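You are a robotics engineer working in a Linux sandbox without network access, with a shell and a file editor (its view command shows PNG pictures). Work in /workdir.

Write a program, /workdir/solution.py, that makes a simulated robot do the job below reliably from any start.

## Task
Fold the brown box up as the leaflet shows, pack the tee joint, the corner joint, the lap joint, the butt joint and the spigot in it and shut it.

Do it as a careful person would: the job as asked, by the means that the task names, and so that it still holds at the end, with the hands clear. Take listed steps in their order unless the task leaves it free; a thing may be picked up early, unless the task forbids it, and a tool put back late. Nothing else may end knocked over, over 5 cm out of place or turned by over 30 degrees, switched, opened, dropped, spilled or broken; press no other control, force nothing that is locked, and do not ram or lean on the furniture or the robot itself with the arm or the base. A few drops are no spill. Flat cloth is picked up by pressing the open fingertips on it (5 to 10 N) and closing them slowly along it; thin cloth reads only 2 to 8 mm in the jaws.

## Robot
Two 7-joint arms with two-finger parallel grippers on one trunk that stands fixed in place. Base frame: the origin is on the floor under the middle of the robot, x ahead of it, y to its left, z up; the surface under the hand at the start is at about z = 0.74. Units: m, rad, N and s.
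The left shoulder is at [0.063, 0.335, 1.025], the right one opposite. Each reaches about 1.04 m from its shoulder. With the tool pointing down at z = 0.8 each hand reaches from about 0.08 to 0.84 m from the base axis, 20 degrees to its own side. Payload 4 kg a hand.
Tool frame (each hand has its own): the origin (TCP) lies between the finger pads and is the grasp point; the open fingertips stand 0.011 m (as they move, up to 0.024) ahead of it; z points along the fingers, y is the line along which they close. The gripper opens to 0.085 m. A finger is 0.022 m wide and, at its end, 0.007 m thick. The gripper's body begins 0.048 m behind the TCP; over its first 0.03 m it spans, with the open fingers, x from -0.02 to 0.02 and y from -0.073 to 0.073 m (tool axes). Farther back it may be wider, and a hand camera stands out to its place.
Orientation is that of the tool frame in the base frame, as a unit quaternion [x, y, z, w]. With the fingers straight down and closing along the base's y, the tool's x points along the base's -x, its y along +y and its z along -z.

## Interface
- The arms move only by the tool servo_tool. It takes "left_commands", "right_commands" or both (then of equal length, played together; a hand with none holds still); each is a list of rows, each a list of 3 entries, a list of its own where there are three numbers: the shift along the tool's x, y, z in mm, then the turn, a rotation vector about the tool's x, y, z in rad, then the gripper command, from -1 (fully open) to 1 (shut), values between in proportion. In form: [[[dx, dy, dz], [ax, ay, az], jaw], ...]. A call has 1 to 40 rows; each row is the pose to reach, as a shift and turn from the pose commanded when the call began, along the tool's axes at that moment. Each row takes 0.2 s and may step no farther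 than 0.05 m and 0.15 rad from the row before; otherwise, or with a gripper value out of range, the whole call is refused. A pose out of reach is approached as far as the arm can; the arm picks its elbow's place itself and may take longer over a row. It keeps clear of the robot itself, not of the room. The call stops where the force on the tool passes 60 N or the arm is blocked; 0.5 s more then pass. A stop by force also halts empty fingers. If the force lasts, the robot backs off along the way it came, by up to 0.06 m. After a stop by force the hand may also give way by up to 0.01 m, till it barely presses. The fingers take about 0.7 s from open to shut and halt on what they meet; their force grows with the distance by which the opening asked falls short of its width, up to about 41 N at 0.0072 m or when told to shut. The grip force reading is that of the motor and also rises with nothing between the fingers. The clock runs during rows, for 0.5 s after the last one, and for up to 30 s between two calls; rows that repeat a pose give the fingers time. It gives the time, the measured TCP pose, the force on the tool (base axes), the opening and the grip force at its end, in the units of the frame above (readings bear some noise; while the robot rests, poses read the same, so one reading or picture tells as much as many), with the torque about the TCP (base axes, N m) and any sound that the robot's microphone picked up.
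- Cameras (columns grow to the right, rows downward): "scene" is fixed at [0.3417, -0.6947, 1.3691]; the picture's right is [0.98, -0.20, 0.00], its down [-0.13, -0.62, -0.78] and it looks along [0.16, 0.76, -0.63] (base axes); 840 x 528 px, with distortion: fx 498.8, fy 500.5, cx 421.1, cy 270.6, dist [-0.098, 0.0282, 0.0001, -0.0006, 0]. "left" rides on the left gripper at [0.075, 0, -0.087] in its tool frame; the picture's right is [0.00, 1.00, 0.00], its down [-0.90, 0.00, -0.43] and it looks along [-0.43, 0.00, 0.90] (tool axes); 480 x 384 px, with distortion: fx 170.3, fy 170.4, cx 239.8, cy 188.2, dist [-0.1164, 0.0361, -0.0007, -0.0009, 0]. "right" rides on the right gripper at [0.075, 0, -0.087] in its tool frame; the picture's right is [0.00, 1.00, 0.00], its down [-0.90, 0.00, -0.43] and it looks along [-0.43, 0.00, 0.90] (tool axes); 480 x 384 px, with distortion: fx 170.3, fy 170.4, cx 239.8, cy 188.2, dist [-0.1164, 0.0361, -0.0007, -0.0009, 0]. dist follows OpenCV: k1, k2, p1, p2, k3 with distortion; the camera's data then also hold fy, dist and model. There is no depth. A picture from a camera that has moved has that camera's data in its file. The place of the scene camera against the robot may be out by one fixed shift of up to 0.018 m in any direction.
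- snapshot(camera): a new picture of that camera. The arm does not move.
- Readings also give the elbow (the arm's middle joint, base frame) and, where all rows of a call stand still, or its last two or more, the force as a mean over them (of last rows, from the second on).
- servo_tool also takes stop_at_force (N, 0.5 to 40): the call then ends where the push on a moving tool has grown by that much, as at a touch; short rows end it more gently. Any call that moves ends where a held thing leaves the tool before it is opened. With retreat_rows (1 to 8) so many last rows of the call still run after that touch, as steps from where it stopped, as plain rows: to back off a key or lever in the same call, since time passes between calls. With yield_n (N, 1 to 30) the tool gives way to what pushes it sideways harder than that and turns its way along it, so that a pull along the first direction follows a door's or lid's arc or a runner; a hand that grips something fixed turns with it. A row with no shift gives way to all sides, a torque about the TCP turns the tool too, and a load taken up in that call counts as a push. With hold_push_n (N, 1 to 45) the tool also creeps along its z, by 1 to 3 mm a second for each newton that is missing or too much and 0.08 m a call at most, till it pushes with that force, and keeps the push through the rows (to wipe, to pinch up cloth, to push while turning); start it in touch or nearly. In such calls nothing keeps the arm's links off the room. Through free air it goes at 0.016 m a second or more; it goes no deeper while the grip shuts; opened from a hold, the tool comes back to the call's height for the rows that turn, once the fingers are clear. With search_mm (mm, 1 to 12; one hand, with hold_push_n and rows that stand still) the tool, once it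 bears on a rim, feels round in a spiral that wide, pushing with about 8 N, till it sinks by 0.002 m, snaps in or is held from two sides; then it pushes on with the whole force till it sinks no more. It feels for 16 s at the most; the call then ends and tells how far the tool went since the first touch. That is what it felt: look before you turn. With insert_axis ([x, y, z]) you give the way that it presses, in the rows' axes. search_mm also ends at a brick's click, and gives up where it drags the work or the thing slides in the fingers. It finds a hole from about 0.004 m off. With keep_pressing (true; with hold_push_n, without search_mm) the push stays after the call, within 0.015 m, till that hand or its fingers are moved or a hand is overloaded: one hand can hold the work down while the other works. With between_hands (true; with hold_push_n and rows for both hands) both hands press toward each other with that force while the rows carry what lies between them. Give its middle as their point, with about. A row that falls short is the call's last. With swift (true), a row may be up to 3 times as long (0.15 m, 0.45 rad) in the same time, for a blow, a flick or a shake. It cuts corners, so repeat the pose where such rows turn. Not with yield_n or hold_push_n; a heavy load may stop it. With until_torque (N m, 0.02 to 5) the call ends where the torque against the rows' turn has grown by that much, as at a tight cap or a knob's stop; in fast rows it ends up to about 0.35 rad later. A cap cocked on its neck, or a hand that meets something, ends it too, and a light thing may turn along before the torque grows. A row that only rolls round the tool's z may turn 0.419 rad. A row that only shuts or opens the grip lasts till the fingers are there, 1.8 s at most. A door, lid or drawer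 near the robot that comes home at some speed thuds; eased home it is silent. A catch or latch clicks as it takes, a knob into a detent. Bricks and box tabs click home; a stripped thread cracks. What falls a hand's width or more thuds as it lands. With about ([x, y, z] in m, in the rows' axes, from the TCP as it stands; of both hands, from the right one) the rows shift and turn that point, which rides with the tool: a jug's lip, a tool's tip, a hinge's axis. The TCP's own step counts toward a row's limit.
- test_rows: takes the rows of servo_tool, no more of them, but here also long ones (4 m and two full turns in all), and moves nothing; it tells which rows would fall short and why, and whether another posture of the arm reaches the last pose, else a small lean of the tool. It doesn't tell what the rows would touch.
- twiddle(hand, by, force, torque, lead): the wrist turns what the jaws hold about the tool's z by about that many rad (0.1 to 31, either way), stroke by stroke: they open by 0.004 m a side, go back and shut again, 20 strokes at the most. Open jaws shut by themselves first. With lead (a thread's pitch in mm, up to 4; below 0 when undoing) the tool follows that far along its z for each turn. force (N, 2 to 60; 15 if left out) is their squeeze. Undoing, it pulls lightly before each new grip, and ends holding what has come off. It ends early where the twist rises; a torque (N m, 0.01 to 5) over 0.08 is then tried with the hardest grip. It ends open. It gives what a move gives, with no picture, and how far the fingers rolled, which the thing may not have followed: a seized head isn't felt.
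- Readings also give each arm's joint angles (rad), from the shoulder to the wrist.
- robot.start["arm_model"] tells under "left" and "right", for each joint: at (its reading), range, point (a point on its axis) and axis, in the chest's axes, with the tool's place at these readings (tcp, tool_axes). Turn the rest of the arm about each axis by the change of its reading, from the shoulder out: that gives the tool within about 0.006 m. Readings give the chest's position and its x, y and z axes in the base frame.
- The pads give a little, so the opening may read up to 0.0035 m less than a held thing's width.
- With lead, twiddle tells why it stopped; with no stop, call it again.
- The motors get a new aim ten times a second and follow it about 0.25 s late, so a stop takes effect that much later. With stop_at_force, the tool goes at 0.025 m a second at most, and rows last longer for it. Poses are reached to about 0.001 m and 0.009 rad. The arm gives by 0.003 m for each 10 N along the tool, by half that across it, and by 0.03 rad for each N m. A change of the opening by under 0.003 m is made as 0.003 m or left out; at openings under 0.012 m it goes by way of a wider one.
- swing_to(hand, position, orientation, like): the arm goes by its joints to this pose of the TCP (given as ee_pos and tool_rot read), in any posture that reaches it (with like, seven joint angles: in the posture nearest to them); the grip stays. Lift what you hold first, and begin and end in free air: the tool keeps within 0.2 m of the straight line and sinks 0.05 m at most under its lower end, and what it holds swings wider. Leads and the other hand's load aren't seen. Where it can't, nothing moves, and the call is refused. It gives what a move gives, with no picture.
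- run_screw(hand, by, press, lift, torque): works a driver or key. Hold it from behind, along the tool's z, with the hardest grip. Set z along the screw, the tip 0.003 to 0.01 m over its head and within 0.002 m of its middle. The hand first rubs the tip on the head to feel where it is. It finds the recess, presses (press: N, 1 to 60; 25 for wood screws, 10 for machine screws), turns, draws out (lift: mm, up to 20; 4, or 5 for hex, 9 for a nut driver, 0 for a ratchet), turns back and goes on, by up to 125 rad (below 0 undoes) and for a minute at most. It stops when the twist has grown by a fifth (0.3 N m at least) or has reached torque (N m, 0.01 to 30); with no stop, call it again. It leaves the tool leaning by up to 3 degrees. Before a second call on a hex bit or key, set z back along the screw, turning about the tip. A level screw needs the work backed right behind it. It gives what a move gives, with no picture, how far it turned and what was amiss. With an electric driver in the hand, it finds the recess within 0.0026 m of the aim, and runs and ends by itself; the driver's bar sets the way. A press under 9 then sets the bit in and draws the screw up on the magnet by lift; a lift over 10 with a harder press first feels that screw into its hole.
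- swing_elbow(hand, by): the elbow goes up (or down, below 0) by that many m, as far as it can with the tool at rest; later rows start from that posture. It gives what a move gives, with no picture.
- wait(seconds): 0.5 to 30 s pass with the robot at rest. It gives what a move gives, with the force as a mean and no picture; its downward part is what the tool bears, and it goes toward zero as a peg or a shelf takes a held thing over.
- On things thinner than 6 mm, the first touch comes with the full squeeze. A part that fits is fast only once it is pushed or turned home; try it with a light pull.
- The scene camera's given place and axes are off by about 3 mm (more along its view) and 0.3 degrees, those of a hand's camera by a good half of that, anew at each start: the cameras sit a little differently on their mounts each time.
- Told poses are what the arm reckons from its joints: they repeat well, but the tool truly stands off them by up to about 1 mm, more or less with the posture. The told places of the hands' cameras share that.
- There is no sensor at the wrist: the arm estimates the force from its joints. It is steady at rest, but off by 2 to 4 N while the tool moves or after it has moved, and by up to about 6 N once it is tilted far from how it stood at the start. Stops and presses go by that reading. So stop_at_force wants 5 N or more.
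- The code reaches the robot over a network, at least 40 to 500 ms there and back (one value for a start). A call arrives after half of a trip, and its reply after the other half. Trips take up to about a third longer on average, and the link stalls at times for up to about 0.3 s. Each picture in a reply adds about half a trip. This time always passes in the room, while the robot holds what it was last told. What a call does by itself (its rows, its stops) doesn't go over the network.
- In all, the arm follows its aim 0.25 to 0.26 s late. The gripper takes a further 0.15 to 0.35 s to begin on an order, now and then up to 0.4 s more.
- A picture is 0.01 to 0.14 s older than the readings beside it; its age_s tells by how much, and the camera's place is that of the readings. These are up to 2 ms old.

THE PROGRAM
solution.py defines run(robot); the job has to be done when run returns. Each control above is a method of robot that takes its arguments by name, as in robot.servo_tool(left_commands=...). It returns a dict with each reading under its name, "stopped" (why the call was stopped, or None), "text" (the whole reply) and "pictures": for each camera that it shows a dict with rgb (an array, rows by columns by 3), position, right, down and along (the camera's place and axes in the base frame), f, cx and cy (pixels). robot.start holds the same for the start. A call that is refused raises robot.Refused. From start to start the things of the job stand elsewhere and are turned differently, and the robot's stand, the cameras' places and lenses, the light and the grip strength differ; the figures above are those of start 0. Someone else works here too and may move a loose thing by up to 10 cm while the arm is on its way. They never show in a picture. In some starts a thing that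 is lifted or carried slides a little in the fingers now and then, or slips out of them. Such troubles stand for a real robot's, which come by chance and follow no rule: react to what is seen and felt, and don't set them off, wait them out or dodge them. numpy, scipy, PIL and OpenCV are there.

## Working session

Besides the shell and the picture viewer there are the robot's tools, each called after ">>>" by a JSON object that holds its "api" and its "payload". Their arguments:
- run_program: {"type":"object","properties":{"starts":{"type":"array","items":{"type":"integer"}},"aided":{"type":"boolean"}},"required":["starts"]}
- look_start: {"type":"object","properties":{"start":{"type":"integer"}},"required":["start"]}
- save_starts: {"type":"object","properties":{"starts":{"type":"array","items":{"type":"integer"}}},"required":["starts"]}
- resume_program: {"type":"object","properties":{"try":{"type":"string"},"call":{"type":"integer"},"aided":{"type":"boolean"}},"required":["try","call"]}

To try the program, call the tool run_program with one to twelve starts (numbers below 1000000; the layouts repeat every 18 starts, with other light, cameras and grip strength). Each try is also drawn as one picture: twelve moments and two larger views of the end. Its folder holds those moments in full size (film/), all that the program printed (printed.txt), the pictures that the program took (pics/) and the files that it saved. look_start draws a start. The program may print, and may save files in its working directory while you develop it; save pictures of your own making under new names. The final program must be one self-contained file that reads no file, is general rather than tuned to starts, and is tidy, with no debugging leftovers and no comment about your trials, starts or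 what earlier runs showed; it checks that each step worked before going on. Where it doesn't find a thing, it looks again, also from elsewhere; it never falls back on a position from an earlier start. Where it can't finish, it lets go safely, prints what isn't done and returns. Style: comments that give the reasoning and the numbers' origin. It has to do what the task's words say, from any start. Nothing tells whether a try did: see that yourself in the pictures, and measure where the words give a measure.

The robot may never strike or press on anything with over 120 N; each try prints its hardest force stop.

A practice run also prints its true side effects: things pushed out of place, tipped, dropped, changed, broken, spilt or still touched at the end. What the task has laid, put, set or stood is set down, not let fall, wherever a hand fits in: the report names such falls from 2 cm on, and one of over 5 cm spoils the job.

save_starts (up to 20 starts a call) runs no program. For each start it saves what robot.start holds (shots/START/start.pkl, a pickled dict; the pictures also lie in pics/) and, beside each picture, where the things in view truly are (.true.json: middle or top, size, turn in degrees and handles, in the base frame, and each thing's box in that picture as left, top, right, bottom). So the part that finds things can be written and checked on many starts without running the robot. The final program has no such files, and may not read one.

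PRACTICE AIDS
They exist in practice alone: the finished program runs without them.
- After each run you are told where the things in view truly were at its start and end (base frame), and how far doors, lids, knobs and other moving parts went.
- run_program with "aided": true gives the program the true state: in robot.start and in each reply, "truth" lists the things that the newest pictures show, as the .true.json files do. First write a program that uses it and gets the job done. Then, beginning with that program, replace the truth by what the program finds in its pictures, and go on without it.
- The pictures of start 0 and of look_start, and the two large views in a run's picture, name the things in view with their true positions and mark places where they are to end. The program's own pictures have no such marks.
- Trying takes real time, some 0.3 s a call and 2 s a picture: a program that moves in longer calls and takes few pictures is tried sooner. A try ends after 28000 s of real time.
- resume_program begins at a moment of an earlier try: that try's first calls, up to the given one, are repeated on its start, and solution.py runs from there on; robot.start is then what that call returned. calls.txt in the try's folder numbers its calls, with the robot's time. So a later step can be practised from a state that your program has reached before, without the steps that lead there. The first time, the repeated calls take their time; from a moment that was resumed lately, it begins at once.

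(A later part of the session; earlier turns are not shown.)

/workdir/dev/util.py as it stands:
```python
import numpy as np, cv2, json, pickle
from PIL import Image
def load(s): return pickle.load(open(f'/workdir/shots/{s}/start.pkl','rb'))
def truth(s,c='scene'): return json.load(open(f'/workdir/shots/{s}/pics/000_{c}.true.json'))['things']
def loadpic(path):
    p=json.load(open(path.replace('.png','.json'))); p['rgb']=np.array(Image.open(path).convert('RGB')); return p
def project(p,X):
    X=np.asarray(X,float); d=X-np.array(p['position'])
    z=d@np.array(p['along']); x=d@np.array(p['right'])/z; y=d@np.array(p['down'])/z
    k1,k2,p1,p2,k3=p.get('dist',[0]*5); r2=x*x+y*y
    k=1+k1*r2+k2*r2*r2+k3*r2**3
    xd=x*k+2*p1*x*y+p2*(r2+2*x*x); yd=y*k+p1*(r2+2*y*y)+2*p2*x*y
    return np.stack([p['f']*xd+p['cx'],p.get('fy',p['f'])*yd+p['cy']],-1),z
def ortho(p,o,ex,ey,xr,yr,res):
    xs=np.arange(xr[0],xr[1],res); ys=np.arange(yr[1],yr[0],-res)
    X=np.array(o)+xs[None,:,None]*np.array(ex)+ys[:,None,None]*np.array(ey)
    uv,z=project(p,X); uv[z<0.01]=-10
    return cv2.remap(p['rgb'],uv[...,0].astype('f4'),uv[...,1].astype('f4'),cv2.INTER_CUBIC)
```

>>> {"api": "run_program", "payload": {"starts": [19,21,31,32], "aided": true}}

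```text
start 19: the program ran to its end; ended at 64 s after 34 calls; force stops 0; side effects: none; picture: runs/051_start19/film.png
truly, at the start (base frame, m): brown box middle [0.611, 0.029, 0.741], turned 55.0 degrees; tee joint middle [0.507, 0.435, 0.75], turned 61.0 degrees; brown box inside top [0.61, 0.03, 0.743], turned 55.0 degrees; corner joint middle [0.697, 0.216, 0.75], turned 87.0 degrees; lap joint middle [0.495, 0.316, 0.748], turned 30.0 degrees; butt joint middle [0.416, -0.203, 0.747], turned 18.0 degrees; spigot middle [0.483, -0.177, 0.75], turned -3.0 degrees; brown box left side middle [0.54, -0.074, 0.741], turned to 0.0 degrees (shut 90.0, open 0.0); brown box left front ear middle [0.62, -0.129, 0.741], turned to -0.0 degrees (shut 90.0, open 0.0); brown box right lid wing middle [0.521, 0.231, 0.741], turned to 0.0 degrees (shut 90.0, open 0.0); brown box left back ear middle [0.462, -0.02, 0.741], turned to 0.0 degrees (shut 90.0, open 0.0); brown box right back ear middle [0.604, 0.187, 0.741], turned to 0.0 degrees (shut 90.0, open 0.0); brown box lid flap middle [0.387, 0.184, 0.741], turned to 0.0 degrees (shut 90.0, open 0.0); brown box front wall middle [0.69, -0.025, 0.741], turned to -0.0 degrees (shut 90.0, open 0.0); brown box wall top middle [0.713, -0.041, 0.741], turned to -0.0 degrees (shut 90.0, open 0.0); brown box lid middle [0.458, 0.135, 0.741], turned to 0.0 degrees (shut 90.0, open 0.0)
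truly, at the end (base frame, m): brown box middle [0.611, 0.029, 0.741], turned 55.0 degrees; tee joint middle [0.569, 0.422, 0.75], turned 79.0 degrees; brown box inside top [0.61, 0.03, 0.743], turned 55.0 degrees; corner joint middle [0.697, 0.216, 0.75], turned 87.0 degrees; lap joint middle [0.495, 0.316, 0.748], turned 30.0 degrees; butt joint middle [0.416, -0.203, 0.747], turned 18.0 degrees; spigot middle [0.483, -0.177, 0.75], turned -3.0 degrees; brown box right lid wing middle [0.521, 0.231, 0.741], turned to 0.0 degrees (shut 90.0, open 0.0); brown box left side middle [0.54, -0.074, 0.741], turned to 0.0 degrees (shut 90.0, open 0.0); brown box left front ear middle [0.62, -0.129, 0.741], turned to -0.0 degrees (shut 90.0, open 0.0); brown box left back ear middle [0.462, -0.02, 0.741], turned to 0.0 degrees (shut 90.0, open 0.0); brown box right back ear middle [0.604, 0.187, 0.741], turned to 0.0 degrees (shut 90.0, open 0.0); brown box lid flap middle [0.387, 0.184, 0.741], turned to 0.0 degrees (shut 90.0, open 0.0); brown box lid middle [0.458, 0.135, 0.741], turned to 0.0 degrees (shut 90.0, open 0.0); brown box back wall middle [0.532, 0.084, 0.741], turned to -0.0 degrees (shut 90.0, open 0.0); brown box left lid wing middle [0.39, 0.042, 0.741], turned to 0.0 degrees (shut 90.0, open 0.0)
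truly, parts that move: brown box left side turns from 90 (shut) to 0 (open) degrees: 0 at the start, 0 to 0 on the way, 0 at the end; brown box left front ear turns from 90 (shut) to 0 (open) degrees: -0 at the start, -0 to -0 on the way, -0 at the end; brown box right lid wing turns from 90 (shut) to 0 (open) degrees: 0 at the start, 0 to 0 on the way, 0 at the end; brown box left back ear turns from 90 (shut) to 0 (open) degrees: 0 at the start, 0 to 0 on the way, 0 at the end; brown box right back ear turns from 90 (shut) to 0 (open) degrees: 0 at the start, 0 to 0 on the way, 0 at the end; brown box lid flap turns from 90 (shut) to 0 (open) degrees: 0 at the start, 0 to 0 on the way, 0 at the end; brown box front wall turns from 90 (shut) to 0 (open) degrees: -0 at the start, -0 to -0 on the way, -0 at the end; brown box wall top turns from 90 (shut) to 0 (open) degrees: -0 at the start, -0 to -0 on the way, -0 at the end
real 76.78110384941101

start 21: the program ran to its end; ended at 62 s after 34 calls; force stops 0; side effects: none; picture: runs/051_start21/film.png
truly, at the start (base frame, m): brown box middle [0.551, -0.069, 0.741], turned -139.0 degrees; tee joint middle [0.514, 0.184, 0.75], turned -69.0 degrees; brown box inside top [0.552, -0.07, 0.743], turned -139.0 degrees; corner joint middle [0.562, 0.364, 0.75], turned 178.0 degrees; lap joint middle [0.64, 0.183, 0.748], turned -103.0 degrees; butt joint middle [0.491, -0.397, 0.747], turned 158.0 degrees; spigot middle [0.46, -0.313, 0.75], turned 127.0 degrees; brown box right back ear middle [0.518, -0.223, 0.741], turned to 0.0 degrees (shut 90.0, open 0.0); brown box left front ear middle [0.583, 0.087, 0.741], turned to -0.0 degrees (shut 90.0, open 0.0); brown box right lid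 wing middle [0.587, -0.287, 0.741], turned to 0.0 degrees (shut 90.0, open 0.0); brown box right side middle [0.456, -0.15, 0.741], turned to 0.0 degrees (shut 90.0, open 0.0); brown box inner wall middle [0.454, 0.045, 0.741], turned to -0.0 degrees (shut 90.0, open 0.0); brown box wall top middle [0.471, 0.025, 0.741], turned to -0.0 degrees (shut 90.0, open 0.0); brown box front wall middle [0.489, 0.004, 0.741], turned to -0.0 degrees (shut 90.0, open 0.0); brown box back wall middle [0.614, -0.141, 0.741], turned to -0.0 degrees (shut 90.0, open 0.0); brown box lid middle [0.672, -0.21, 0.741], turned to 0.0 degrees (shut 90.0, open 0.0)
truly, at the end (base frame, m): brown box middle [0.551, -0.069, 0.741], turned -139.0 degrees; tee joint middle [0.514, 0.184, 0.75], turned -69.0 degrees; brown box inside top [0.552, -0.07, 0.743], turned -139.0 degrees; corner joint middle [0.562, 0.364, 0.75], turned 178.0 degrees; lap joint middle [0.64, 0.183, 0.748], turned -103.0 degrees; butt joint middle [0.491, -0.397, 0.747], turned 158.0 degrees; spigot middle [0.46, -0.313, 0.75], turned 127.0 degrees; brown box right back ear middle [0.518, -0.223, 0.741], turned to 0.0 degrees (shut 90.0, open 0.0); brown box left front ear middle [0.583, 0.087, 0.741], turned to -0.0 degrees (shut 90.0, open 0.0); brown box right lid wing middle [0.587, -0.287, 0.741], turned to 0.0 degrees (shut 90.0, open 0.0); brown box right side middle [0.456, -0.15, 0.741], turned to 0.0 degrees (shut 90.0, open 0.0); brown box left side middle [0.647, 0.013, 0.741], turned to 0.0 degrees (shut 90.0, open 0.0); brown box back wall middle [0.614, -0.141, 0.741], turned to -0.0 degrees (shut 90.0, open 0.0); brown box wall top middle [0.471, 0.025, 0.741], turned to -0.0 degrees (shut 90.0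, open 0.0); brown box inner wall middle [0.454, 0.045, 0.741], turned to -0.0 degrees (shut 90.0, open 0.0); brown box front wall middle [0.489, 0.004, 0.741], turned to -0.0 degrees (shut 90.0, open 0.0)
truly, parts that move: brown box right back ear turns from 90 (shut) to 0 (open) degrees: 0 at the start, 0 to 0 on the way, 0 at the end; brown box left front ear turns from 90 (shut) to 0 (open) degrees: -0 at the start, -0 to -0 on the way, -0 at the end; brown box right lid wing turns from 90 (shut) to 0 (open) degrees: 0 at the start, 0 to 0 on the way, 0 at the end; brown box right side turns from 90 (shut) to 0 (open) degrees: 0 at the start, 0 to 0 on the way, 0 at the end; brown box inner wall turns from 90 (shut) to 0 (open) degrees: -0 at the start, -0 to -0 on the way, -0 at the end; brown box wall top turns from 90 (shut) to 0 (open) degrees: -0 at the start, -0 to -0 on the way, -0 at the end; brown box front wall turns from 90 (shut) to 0 (open) degrees: -0 at the start, -0 to -0 on the way, -0 at the end; brown box back wall turns from 90 (shut) to 0 (open) degrees: -0 at the start, -0 to -0 on the way, -0 at the end
real 71.53653740882874

start 31: the program ran to its end; ended at 59 s after 34 calls; force stops 0; side effects: none; picture: runs/051_start31/film.png
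truly, at the start (base frame, m): brown box middle [0.368, 0.04, 0.741], turned -81.0 degrees; tee joint middle [0.368, 0.4, 0.75], turned 153.0 degrees; brown box inside top [0.37, 0.04, 0.743], turned -81.0 degrees; corner joint middle [0.481, 0.282, 0.75], turned 172.0 degrees; lap joint middle [0.326, 0.286, 0.748], turned -68.0 degrees; butt joint middle [0.228, -0.176, 0.747], turned 149.0 degrees; spigot middle [0.407, -0.243, 0.75], turned 151.0 degrees; brown box left lid wing middle [0.536, 0.184, 0.741], turned to 0.0 degrees (shut 90.0, open 0.0); brown box right back ear middle [0.482, -0.069, 0.741], turned to 0.0 degrees (shut 90.0, open 0.0); brown box right side middle [0.388, -0.084, 0.741], turned to 0.0 degrees (shut 90.0, open 0.0); brown box left back ear middle [0.442, 0.179, 0.741], turned to 0.0 degrees (shut 90.0, open 0.0); brown box right lid wing middle [0.573, -0.044, 0.741], turned to 0.0 degrees (shut 90.0, open 0.0); brown box right front ear middle [0.292, -0.1, 0.741], turned to -0.0 degrees (shut 90.0, open 0.0); brown box back wall middle [0.462, 0.055, 0.741], turned to -0.0 degrees (shut 90.0, open 0.0); brown box left side middle [0.348, 0.164, 0.741], turned to 0.0 degrees (shut 90.0, open 0.0); brown box lid middle [0.552, 0.07, 0.741], turned to -0.0 degrees (shut 90.0, open 0.0)
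truly, at the end (base frame, m): brown box middle [0.368, 0.04, 0.741], turned -81.0 degrees; tee joint middle [0.368, 0.4, 0.75], turned 153.0 degrees; brown box inside top [0.37, 0.04, 0.743], turned -81.0 degrees; corner joint middle [0.481, 0.282, 0.75], turned 172.0 degrees; lap joint middle [0.326, 0.286, 0.748], turned -68.0 degrees; spigot middle [0.407, -0.243, 0.75], turned 151.0 degrees; brown box left side middle [0.348, 0.164, 0.741], turned to 0.0 degrees (shut 90.0, open 0.0); brown box left front ear middle [0.252, 0.148, 0.741], turned to -0.0 degrees (shut 90.0, open 0.0); brown box left back ear middle [0.442, 0.179, 0.741], turned to 0.0 degrees (shut 90.0, open 0.0); brown box right side middle [0.388, -0.084, 0.741], turned to 0.0 degrees (shut 90.0, open 0.0); brown box right front ear middle [0.292, -0.1, 0.741], turned to -0.0 degrees (shut 90.0, open 0.0); brown box right back ear middle [0.482, -0.069, 0.741], turned to 0.0 degrees (shut 90.0, open 0.0); brown box left lid wing middle [0.536, 0.184, 0.741], turned to 0.0 degrees (shut 90.0, open 0.0); brown box right lid wing middle [0.573, -0.044, 0.741], turned to 0.0 degrees (shut 90.0, open 0.0); brown box front wall middle [0.273, 0.024, 0.741], turned to -0.0 degrees (shut 90.0, open 0.0); brown box back wall middle [0.462, 0.055, 0.741], turned to -0.0 degrees (shut 90.0, open 0.0)
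truly, parts that move: brown box left lid wing turns from 90 (shut) to 0 (open) degrees: 0 at the start, 0 to 0 on the way, 0 at the end; brown box right back ear turns from 90 (shut) to 0 (open) degrees: 0 at the start, 0 to 0 on the way, 0 at the end; brown box right side turns from 90 (shut) to 0 (open) degrees: 0 at the start, 0 to 0 on the way, 0 at the end; brown box left back ear turns from 90 (shut) to 0 (open) degrees: 0 at the start, 0 to 0 on the way, 0 at the end; brown box right lid wing turns from 90 (shut) to 0 (open) degrees: 0 at the start, 0 to 0 on the way, 0 at the end; brown box right front ear turns from 90 (shut) to 0 (open) degrees: -0 at the start, -0 to -0 on the way, -0 at the end; brown box back wall turns from 90 (shut) to 0 (open) degrees: -0 at the start, -0 to -0 on the way, -0 at the end; brown box left side turns from 90 (shut) to 0 (open) degrees: 0 at the start, 0 to 0 on the way, 0 at the end
real 71.09384417533875

start 32: the program ran to its end; ended at 50 s after 34 calls; force stops 0; side effects: none; picture: runs/051_start32/film.png
truly, at the start (base frame, m): brown box middle [0.578, -0.008, 0.741], turned -173.0 degrees; tee joint middle [0.452, 0.393, 0.75], turned 24.0 degrees; brown box inside top [0.578, -0.01, 0.743], turned -173.0 degrees; corner joint middle [0.422, 0.314, 0.75], turned -174.0 degrees; lap joint middle [0.671, 0.33, 0.748], turned 171.0 degrees; butt joint middle [0.648, -0.369, 0.747], turned 52.0 degrees; spigot middle [0.438, -0.251, 0.75], turned -126.0 degrees; brown box right lid wing middle [0.487, -0.21, 0.741], turned to 0.0 degrees (shut 90.0, open 0.0); brown box right back ear middle [0.465, -0.118, 0.741], turned to 0.0 degrees (shut 90.0, open 0.0); brown box inner wall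 middle [0.559, 0.141, 0.741], turned to -0.0 degrees (shut 90.0, open 0.0); brown box lid middle [0.601, -0.193, 0.741], turned to 0.0 degrees (shut 90.0, open 0.0); brown box back wall middle [0.59, -0.103, 0.741], turned to -0.0 degrees (shut 90.0, open 0.0); brown box wall top middle [0.562, 0.114, 0.741], turned to -0.0 degrees (shut 90.0, open 0.0); brown box lid flap middle [0.612, -0.278, 0.741], turned to 0.0 degrees (shut 90.0, open 0.0); brown box right side middle [0.453, -0.024, 0.741], turned to 0.0 degrees (shut 90.0, open 0.0); brown box front wall middle [0.566, 0.087, 0.741], turned to -0.0 degrees (shut 90.0, open 0.0)
truly, at the end (base frame, m): brown box middle [0.578, -0.008, 0.741], turned -173.0 degrees; tee joint middle [0.452, 0.393, 0.75], turned 24.0 degrees; brown box inside top [0.578, -0.01, 0.743], turned -173.0 degrees; corner joint middle [0.422, 0.314, 0.75], turned -174.0 degrees; lap joint middle [0.671, 0.33, 0.748], turned 171.0 degrees; butt joint middle [0.648, -0.369, 0.747], turned 52.0 degrees; spigot middle [0.438, -0.251, 0.75], turned -126.0 degrees; brown box right lid wing middle [0.487, -0.21, 0.741], turned to 0.0 degrees (shut 90.0, open 0.0); brown box right back ear middle [0.465, -0.118, 0.741], turned to 0.0 degrees (shut 90.0, open 0.0); brown box lid middle [0.601, -0.193, 0.741], turned to 0.0 degrees (shut 90.0, open 0.0); brown box lid flap middle [0.612, -0.278, 0.741], turned to 0.0 degrees (shut 90.0, open 0.0); brown box back wall middle [0.59, -0.103, 0.741], turned to -0.0 degrees (shut 90.0, open 0.0); brown box inner wall middle [0.559, 0.141, 0.741], turned to -0.0 degrees (shut 90.0, open 0.0); brown box left front ear middle [0.69, 0.104, 0.741], turned to -0.0 degrees (shut 90.0, open 0.0); brown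 box right side middle [0.453, -0.024, 0.741], turned to 0.0 degrees (shut 90.0, open 0.0); brown box wall top middle [0.562, 0.114, 0.741], turned to -0.0 degrees (shut 90.0, open 0.0)
truly, parts that move: brown box right lid wing turns from 90 (shut) to 0 (open) degrees: 0 at the start, 0 to 0 on the way, 0 at the end; brown box right back ear turns from 90 (shut) to 0 (open) degrees: 0 at the start, 0 to 0 on the way, 0 at the end; brown box inner wall turns from 90 (shut) to 0 (open) degrees: -0 at the start, -0 to -0 on the way, -0 at the end; brown box lid turns from 90 (shut) to 0 (open) degrees: 0 at the start, 0 to 0 on the way, 0 at the end; brown box back wall turns from 90 (shut) to 0 (open) degrees: -0 at the start, -0 to -0 on the way, -0 at the end; brown box wall top turns from 90 (shut) to 0 (open) degrees: -0 at the start, -0 to -0 on the way, -0 at the end; brown box lid flap turns from 90 (shut) to 0 (open) degrees: 0 at the start, 0 to 0 on the way, 0 at the end; brown box right side turns from 90 (shut) to 0 (open) degrees: 0 at the start, 0 to 0 on the way, 0 at the end
real 64.1501362323761
```

```bash
ls /workdir/runs | tail -4; ls /workdir/runs/051*/ /workdir/runs/051*/pics
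```

```text
051_start19
051_start21
051_start31
051_start32
/workdir/runs/051_start19/:
calls.txt
film
film.png
log.json
pics
printed.txt
solution.py

/workdir/runs/051_start19/pics:
000_left.json
000_left.png
000_right.json
000_right.png
000_scene.json
000_scene.png
006_right.json
006_right.png
007_left.json
007_left.png
010_right.json
010_right.png
011_left.json
011_left.png
013_right.json
013_right.png
014_left.json
014_left.png
017_right.json
017_right.png
018_left.json
018_left.png
021_left.json
021_left.png
023_left.json
023_left.png
025_left.json
025_left.png
028_left.json
028_left.png
030_left.json
030_left.png
032_left.json
032_left.png
035_right.json
035_right.png
037_right.json
037_right.png
039_right.json
039_right.png
042_right.json
042_right.png

/workdir/runs/051_start21/:
calls.txt
film
film.png
log.json
pics
printed.txt
solution.py

/workdir/runs/051_start21/pics:
000_left.json
000_left.png
000_right.json
000_right.png
000_scene.json
000_scene.png
006_right.json
006_right.png
007_left.json
007_left.png
010_right.json
010_right.png
011_left.json
011_left.png
013_right.json
013_right.png
014_left.json
014_left.png
017_right.json
017_right.png
018_left.json
018_left.png
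021_left.json
021_left.png
023_left.json
023_left.png
025_left.json
025_left.png
028_left.json
028_left.png
030_left.json
030_left.png
033_left.json
033_left.png
036_right.json
036_right.png
038_right.json
038_right.png
040_right.json
040_right.png
043_right.json
043_right.png

/workdir/runs/051_start31/:
calls.txt
film
film.png
log.json
pics
printed.txt
solution.py

/workdir/runs/051_start31/pics:
000_left.json
000_left.png
000_right.json
000_right.png
000_scene.json
000_scene.png
006_right.json
006_right.png
007_left.json
007_left.png
010_right.json
010_right.png
011_left.json
011_left.png
013_right.json
013_right.png
014_left.json
014_left.png
017_right.json
017_right.png
018_left.json
018_left.png
021_left.json
021_left.png
023_left.json
023_left.png
025_left.json
025_left.png
027_left.json
027_left.png
030_left.json
030_left.png
032_left.json
032_left.png
035_right.json
035_right.png
037_right.json
037_right.png
039_right.json
039_right.png
042_right.json
042_right.png

/workdir/runs/051_start32/:
calls.txt
film
film.png
log.json
pics
printed.txt
solution.py

/workdir/runs/051_start32/pics:
000_left.json
000_left.png
000_right.json
000_right.png
000_scene.json
000_scene.png
006_right.json
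006_right.png
007_left.json
007_left.png
010_right.json
010_right.png
011_left.json
011_left.png
013_right.json
013_right.png
014_left.json
014_left.png
017_right.json
017_right.png
018_left.json
018_left.png
021_left.json
021_left.png
023_left.json
023_left.png
025_left.json
025_left.png
027_left.json
027_left.png
030_left.json
030_left.png
032_left.json
032_left.png
035_right.json
035_right.png
037_right.json
037_right.png
039_right.json
039_right.png
041_right.json
041_right.png
```

```bash
cd /workdir/dev; cat > mont.py <<'EOF'
import sys,glob,numpy as np
from PIL import Image, ImageDraw
def mont(files,cols,out='/tmp/a.png',scale=1.0,crop=None):
    ims=[]
    for f in files:
        im=Image.open(f).convert('RGB') if isinstance(f,str) else Image.fromarray(f)
        if crop: im=im.crop(crop)
        im=im.resize((int(im.width*scale),int(im.height*scale)),Image.LANCZOS)
        if isinstance(f,str): ImageDraw.Draw(im).text((3,3),f.split('/')[-1][:-4],fill=(255,255,0))
        ims.append(im)
    w=max(i.width for i in ims); h=max(i.height for i in ims)
    M=Image.new('RGB',(w*cols,h*((len(ims)+cols-1)//cols)))
    for k,i in enumerate(ims): M.paste(i,(k%cols*w,k//cols*h))
    M.save(out)
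EOF
python3 -c "
from mont import *
f=sorted(glob.glob('/workdir/runs/051_start19/pics/*.png'))[3:]
mont(f[:8],4)
F=[]
for s in (19,21,31,32): F+=sorted(glob.glob('/workdir/runs/051_start%d/pics/*.png'%s))[11:]
mont(F,10,'/tmp/b.png',1.5,(180,60,300,240))
"
```

```text
(no output)
```

View /tmp/a.png

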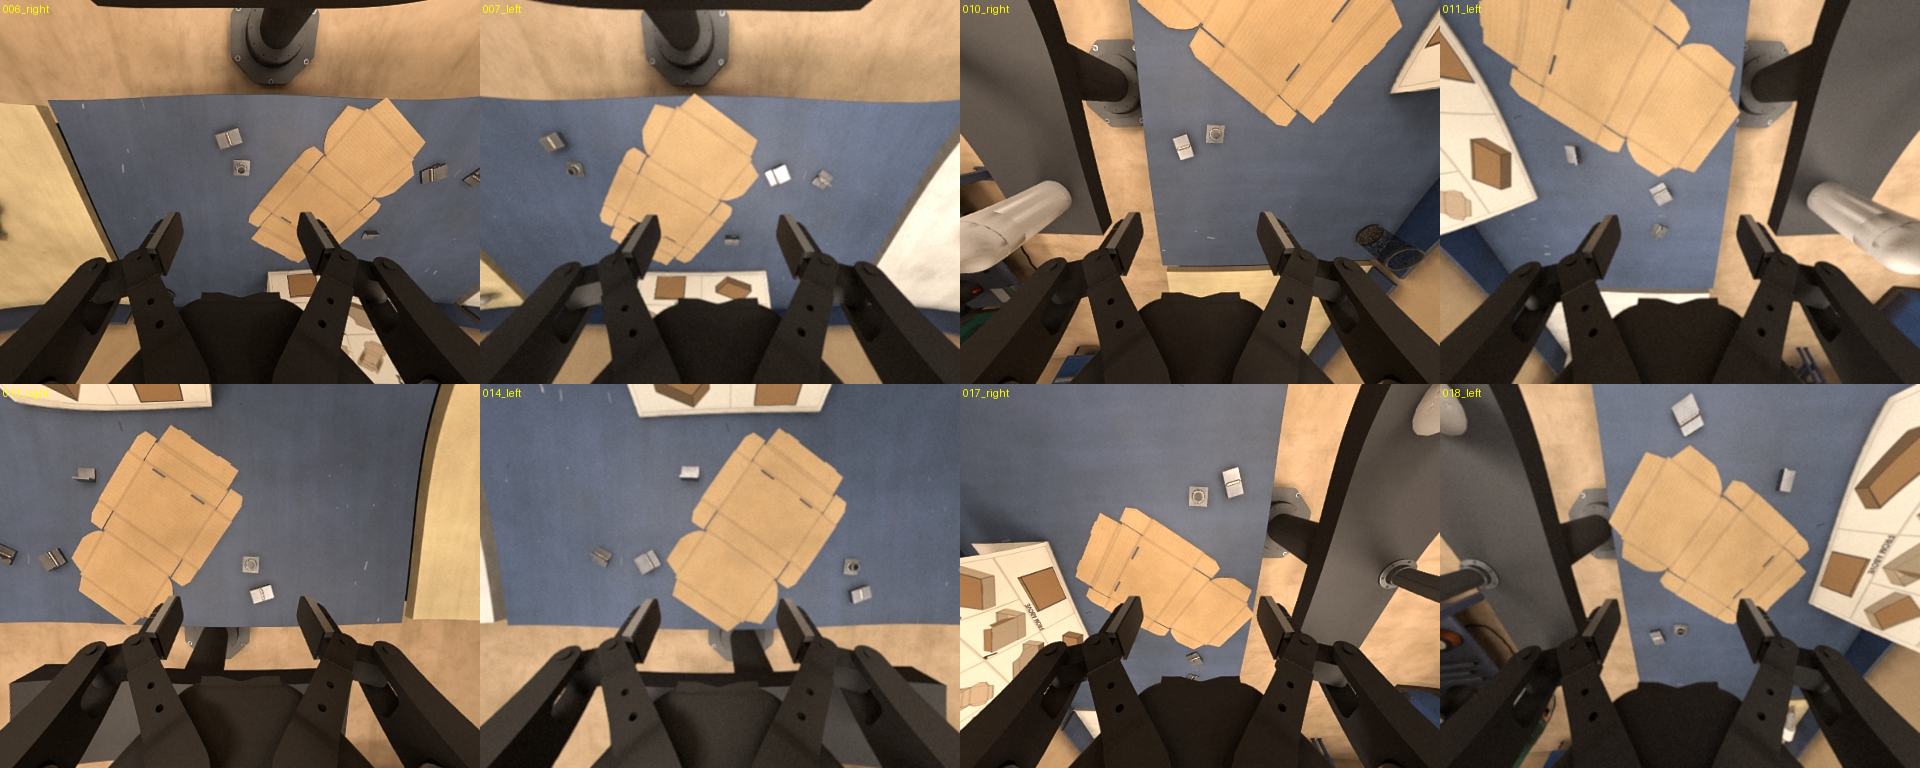

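View /tmp/b.png

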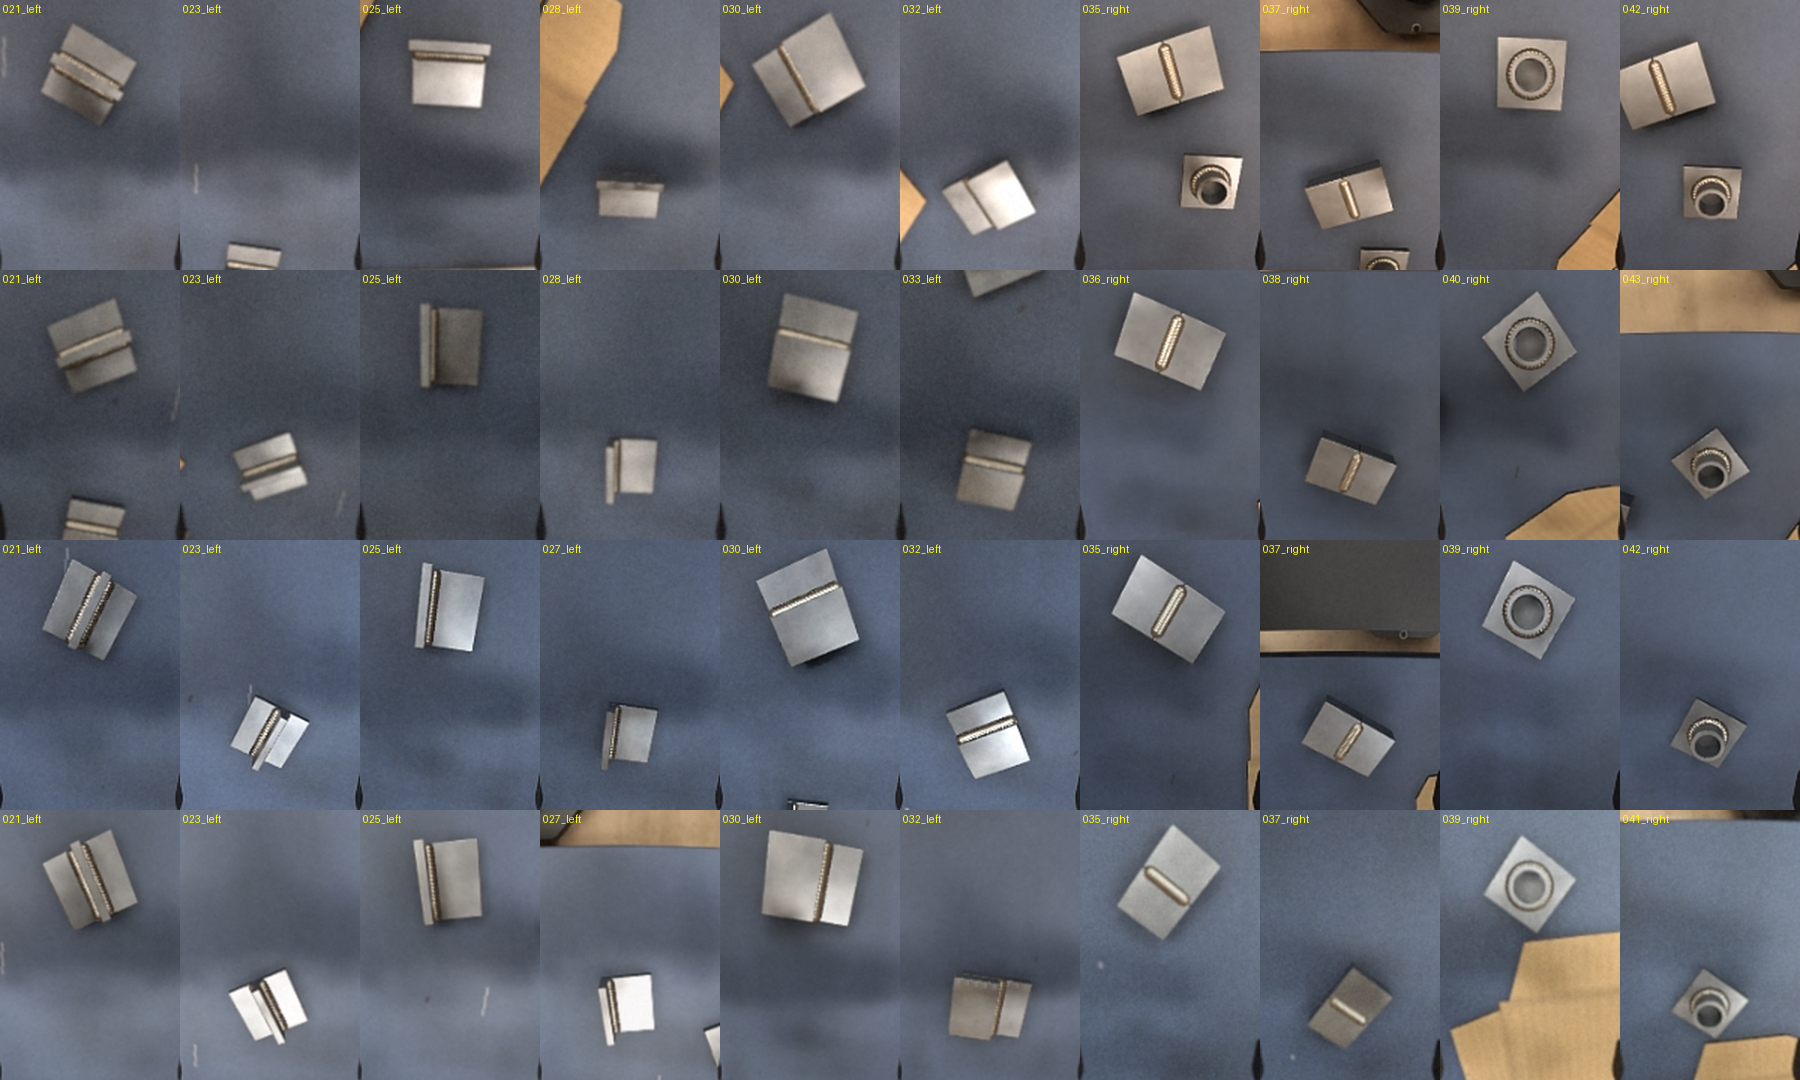

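```bash
cd /workdir/dev; python3 -c "
from mont import *
import cv2
def ch(f):
    a=cv2.GaussianBlur(np.array(Image.open(f).convert('RGB')).astype('f4'),(0,0),0.8)+8
    c=np.log(a[...,0]/a[...,2])
    return cv2.applyColorMap(np.clip((c+0.8)/1.6*255,0,255).astype('u1'),cv2.COLORMAP_TURBO)[...,::-1].copy()
F=[]
for s in (19,21,31,32):
    f=sorted(glob.glob('/workdir/runs/051_start%d/pics/*.png'%s))[3:]
    F+=[ch(f[k]) for k in (2,5,8,15)]
mont(F,4,scale=0.9)
"
```

```text
(no output)
```

View /tmp/a.png

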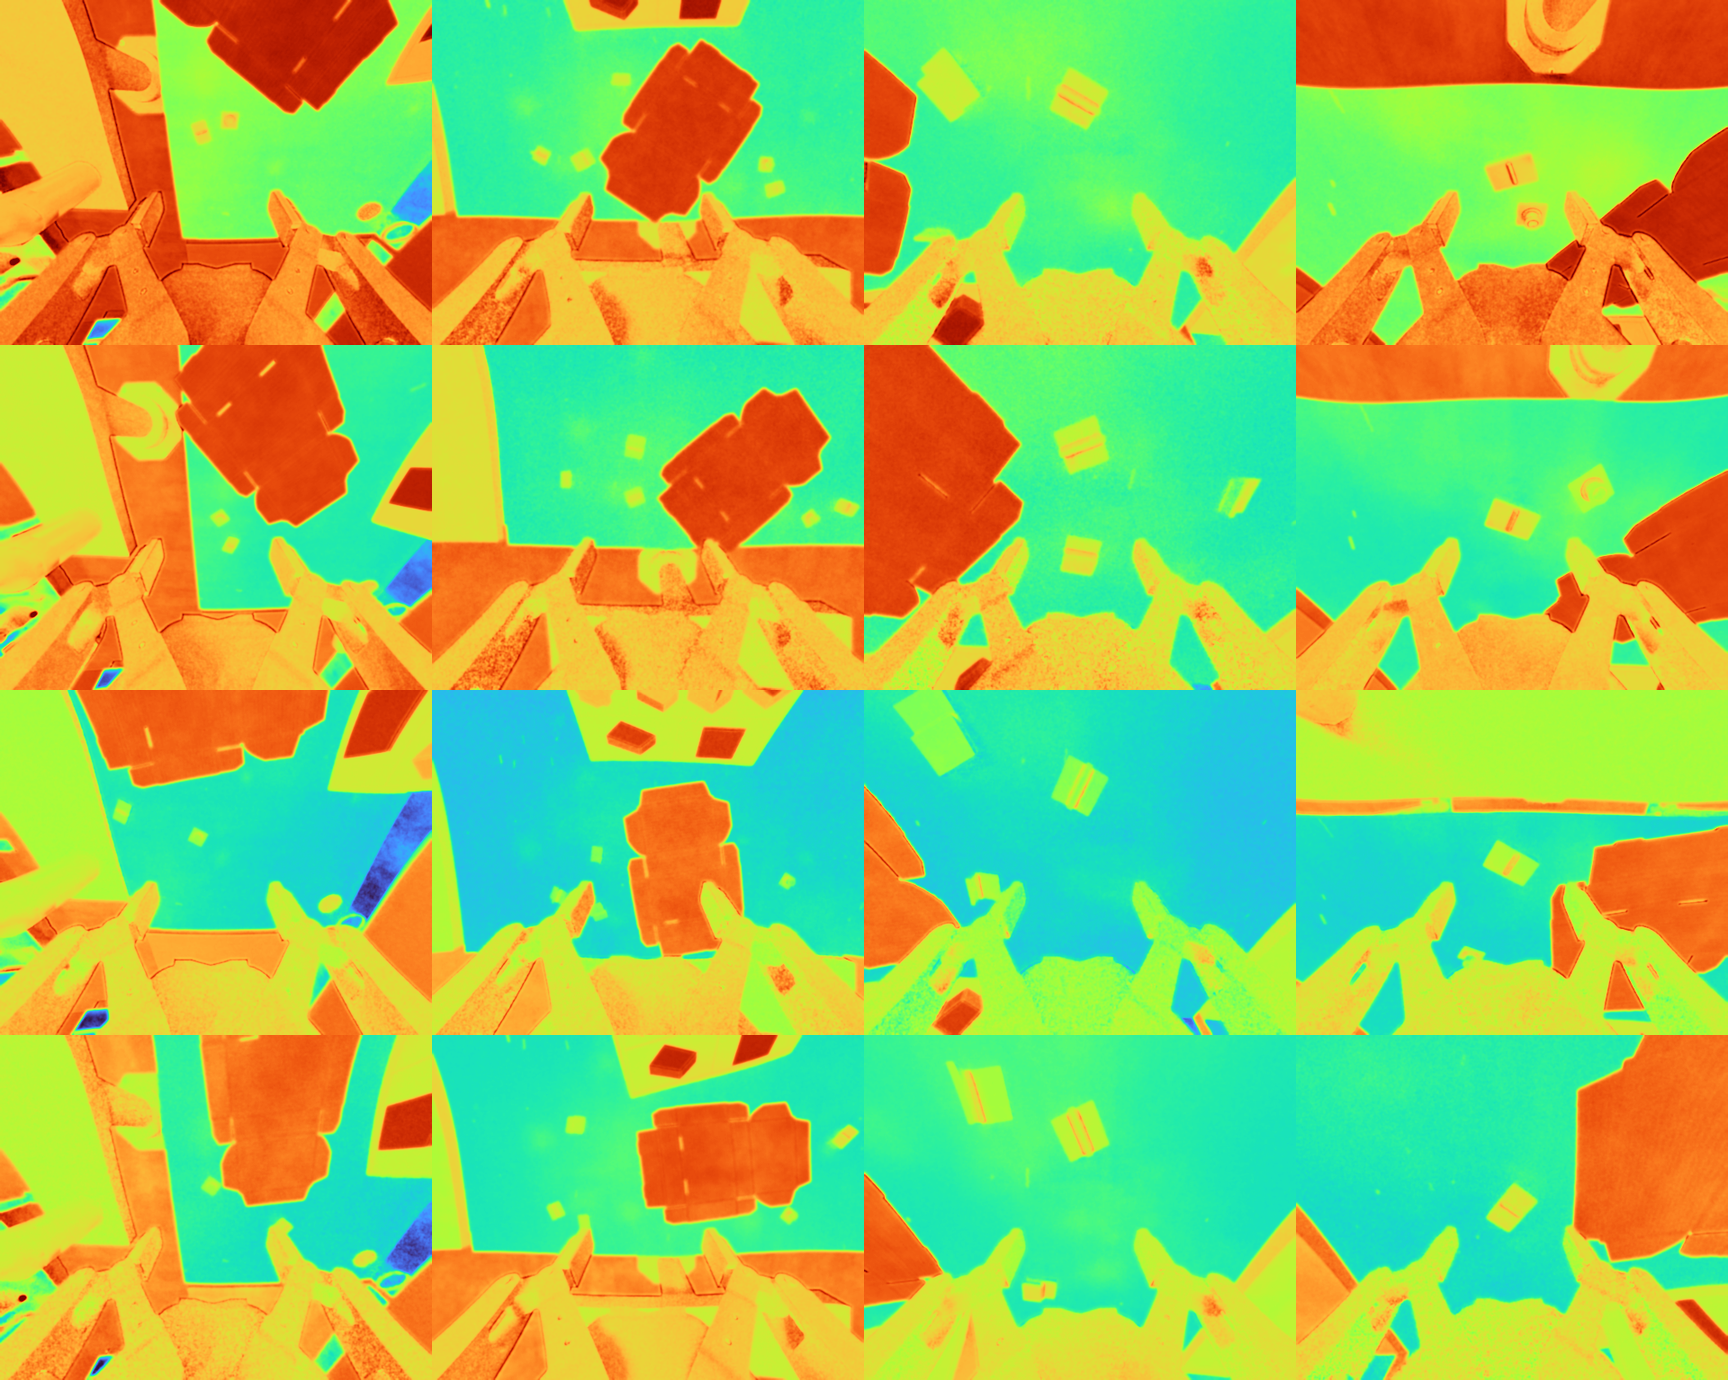

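```bash
cd /workdir/dev; python3 - <<'EOF'
from util import *
import glob
from mont import mont
P=json.load(open('poses.json')); print(P[1] if isinstance(P,list) else P['1'])
x,y,z,yaw=(P[1] if isinstance(P,list) else P['1'])
F=sorted(glob.glob('/workdir/runs/051_start19/pics/*.png'))[3:]
h=yaw+np.pi/2
ey=np.array([np.cos(h),np.sin(h),0]); ex=np.array([np.sin(h),-np.cos(h),0])
ims=[]
for k in (2,5):
    p=loadpic(F[k]); im=ortho(p,(x,y,0.743),ex,ey,(-0.17,0.17),(-0.2,0.31),0.0005); ims.append(im)
p=loadpic('/workdir/shots/5/pics/000_scene.png'); x,y,z,yaw=(P[5] if isinstance(P,list) else P['5']); h=yaw+np.pi/2
ey=np.array([np.cos(h),np.sin(h),0]); ex=np.array([np.sin(h),-np.cos(h),0])
ims.append(ortho(p,(x,y,0.743),ex,ey,(-0.17,0.17),(-0.2,0.31),0.0005))
mont(ims,3,scale=0.9)
EOF
```

```text
[0.611, 0.029, 0.741, 0.9656277418390041]
```

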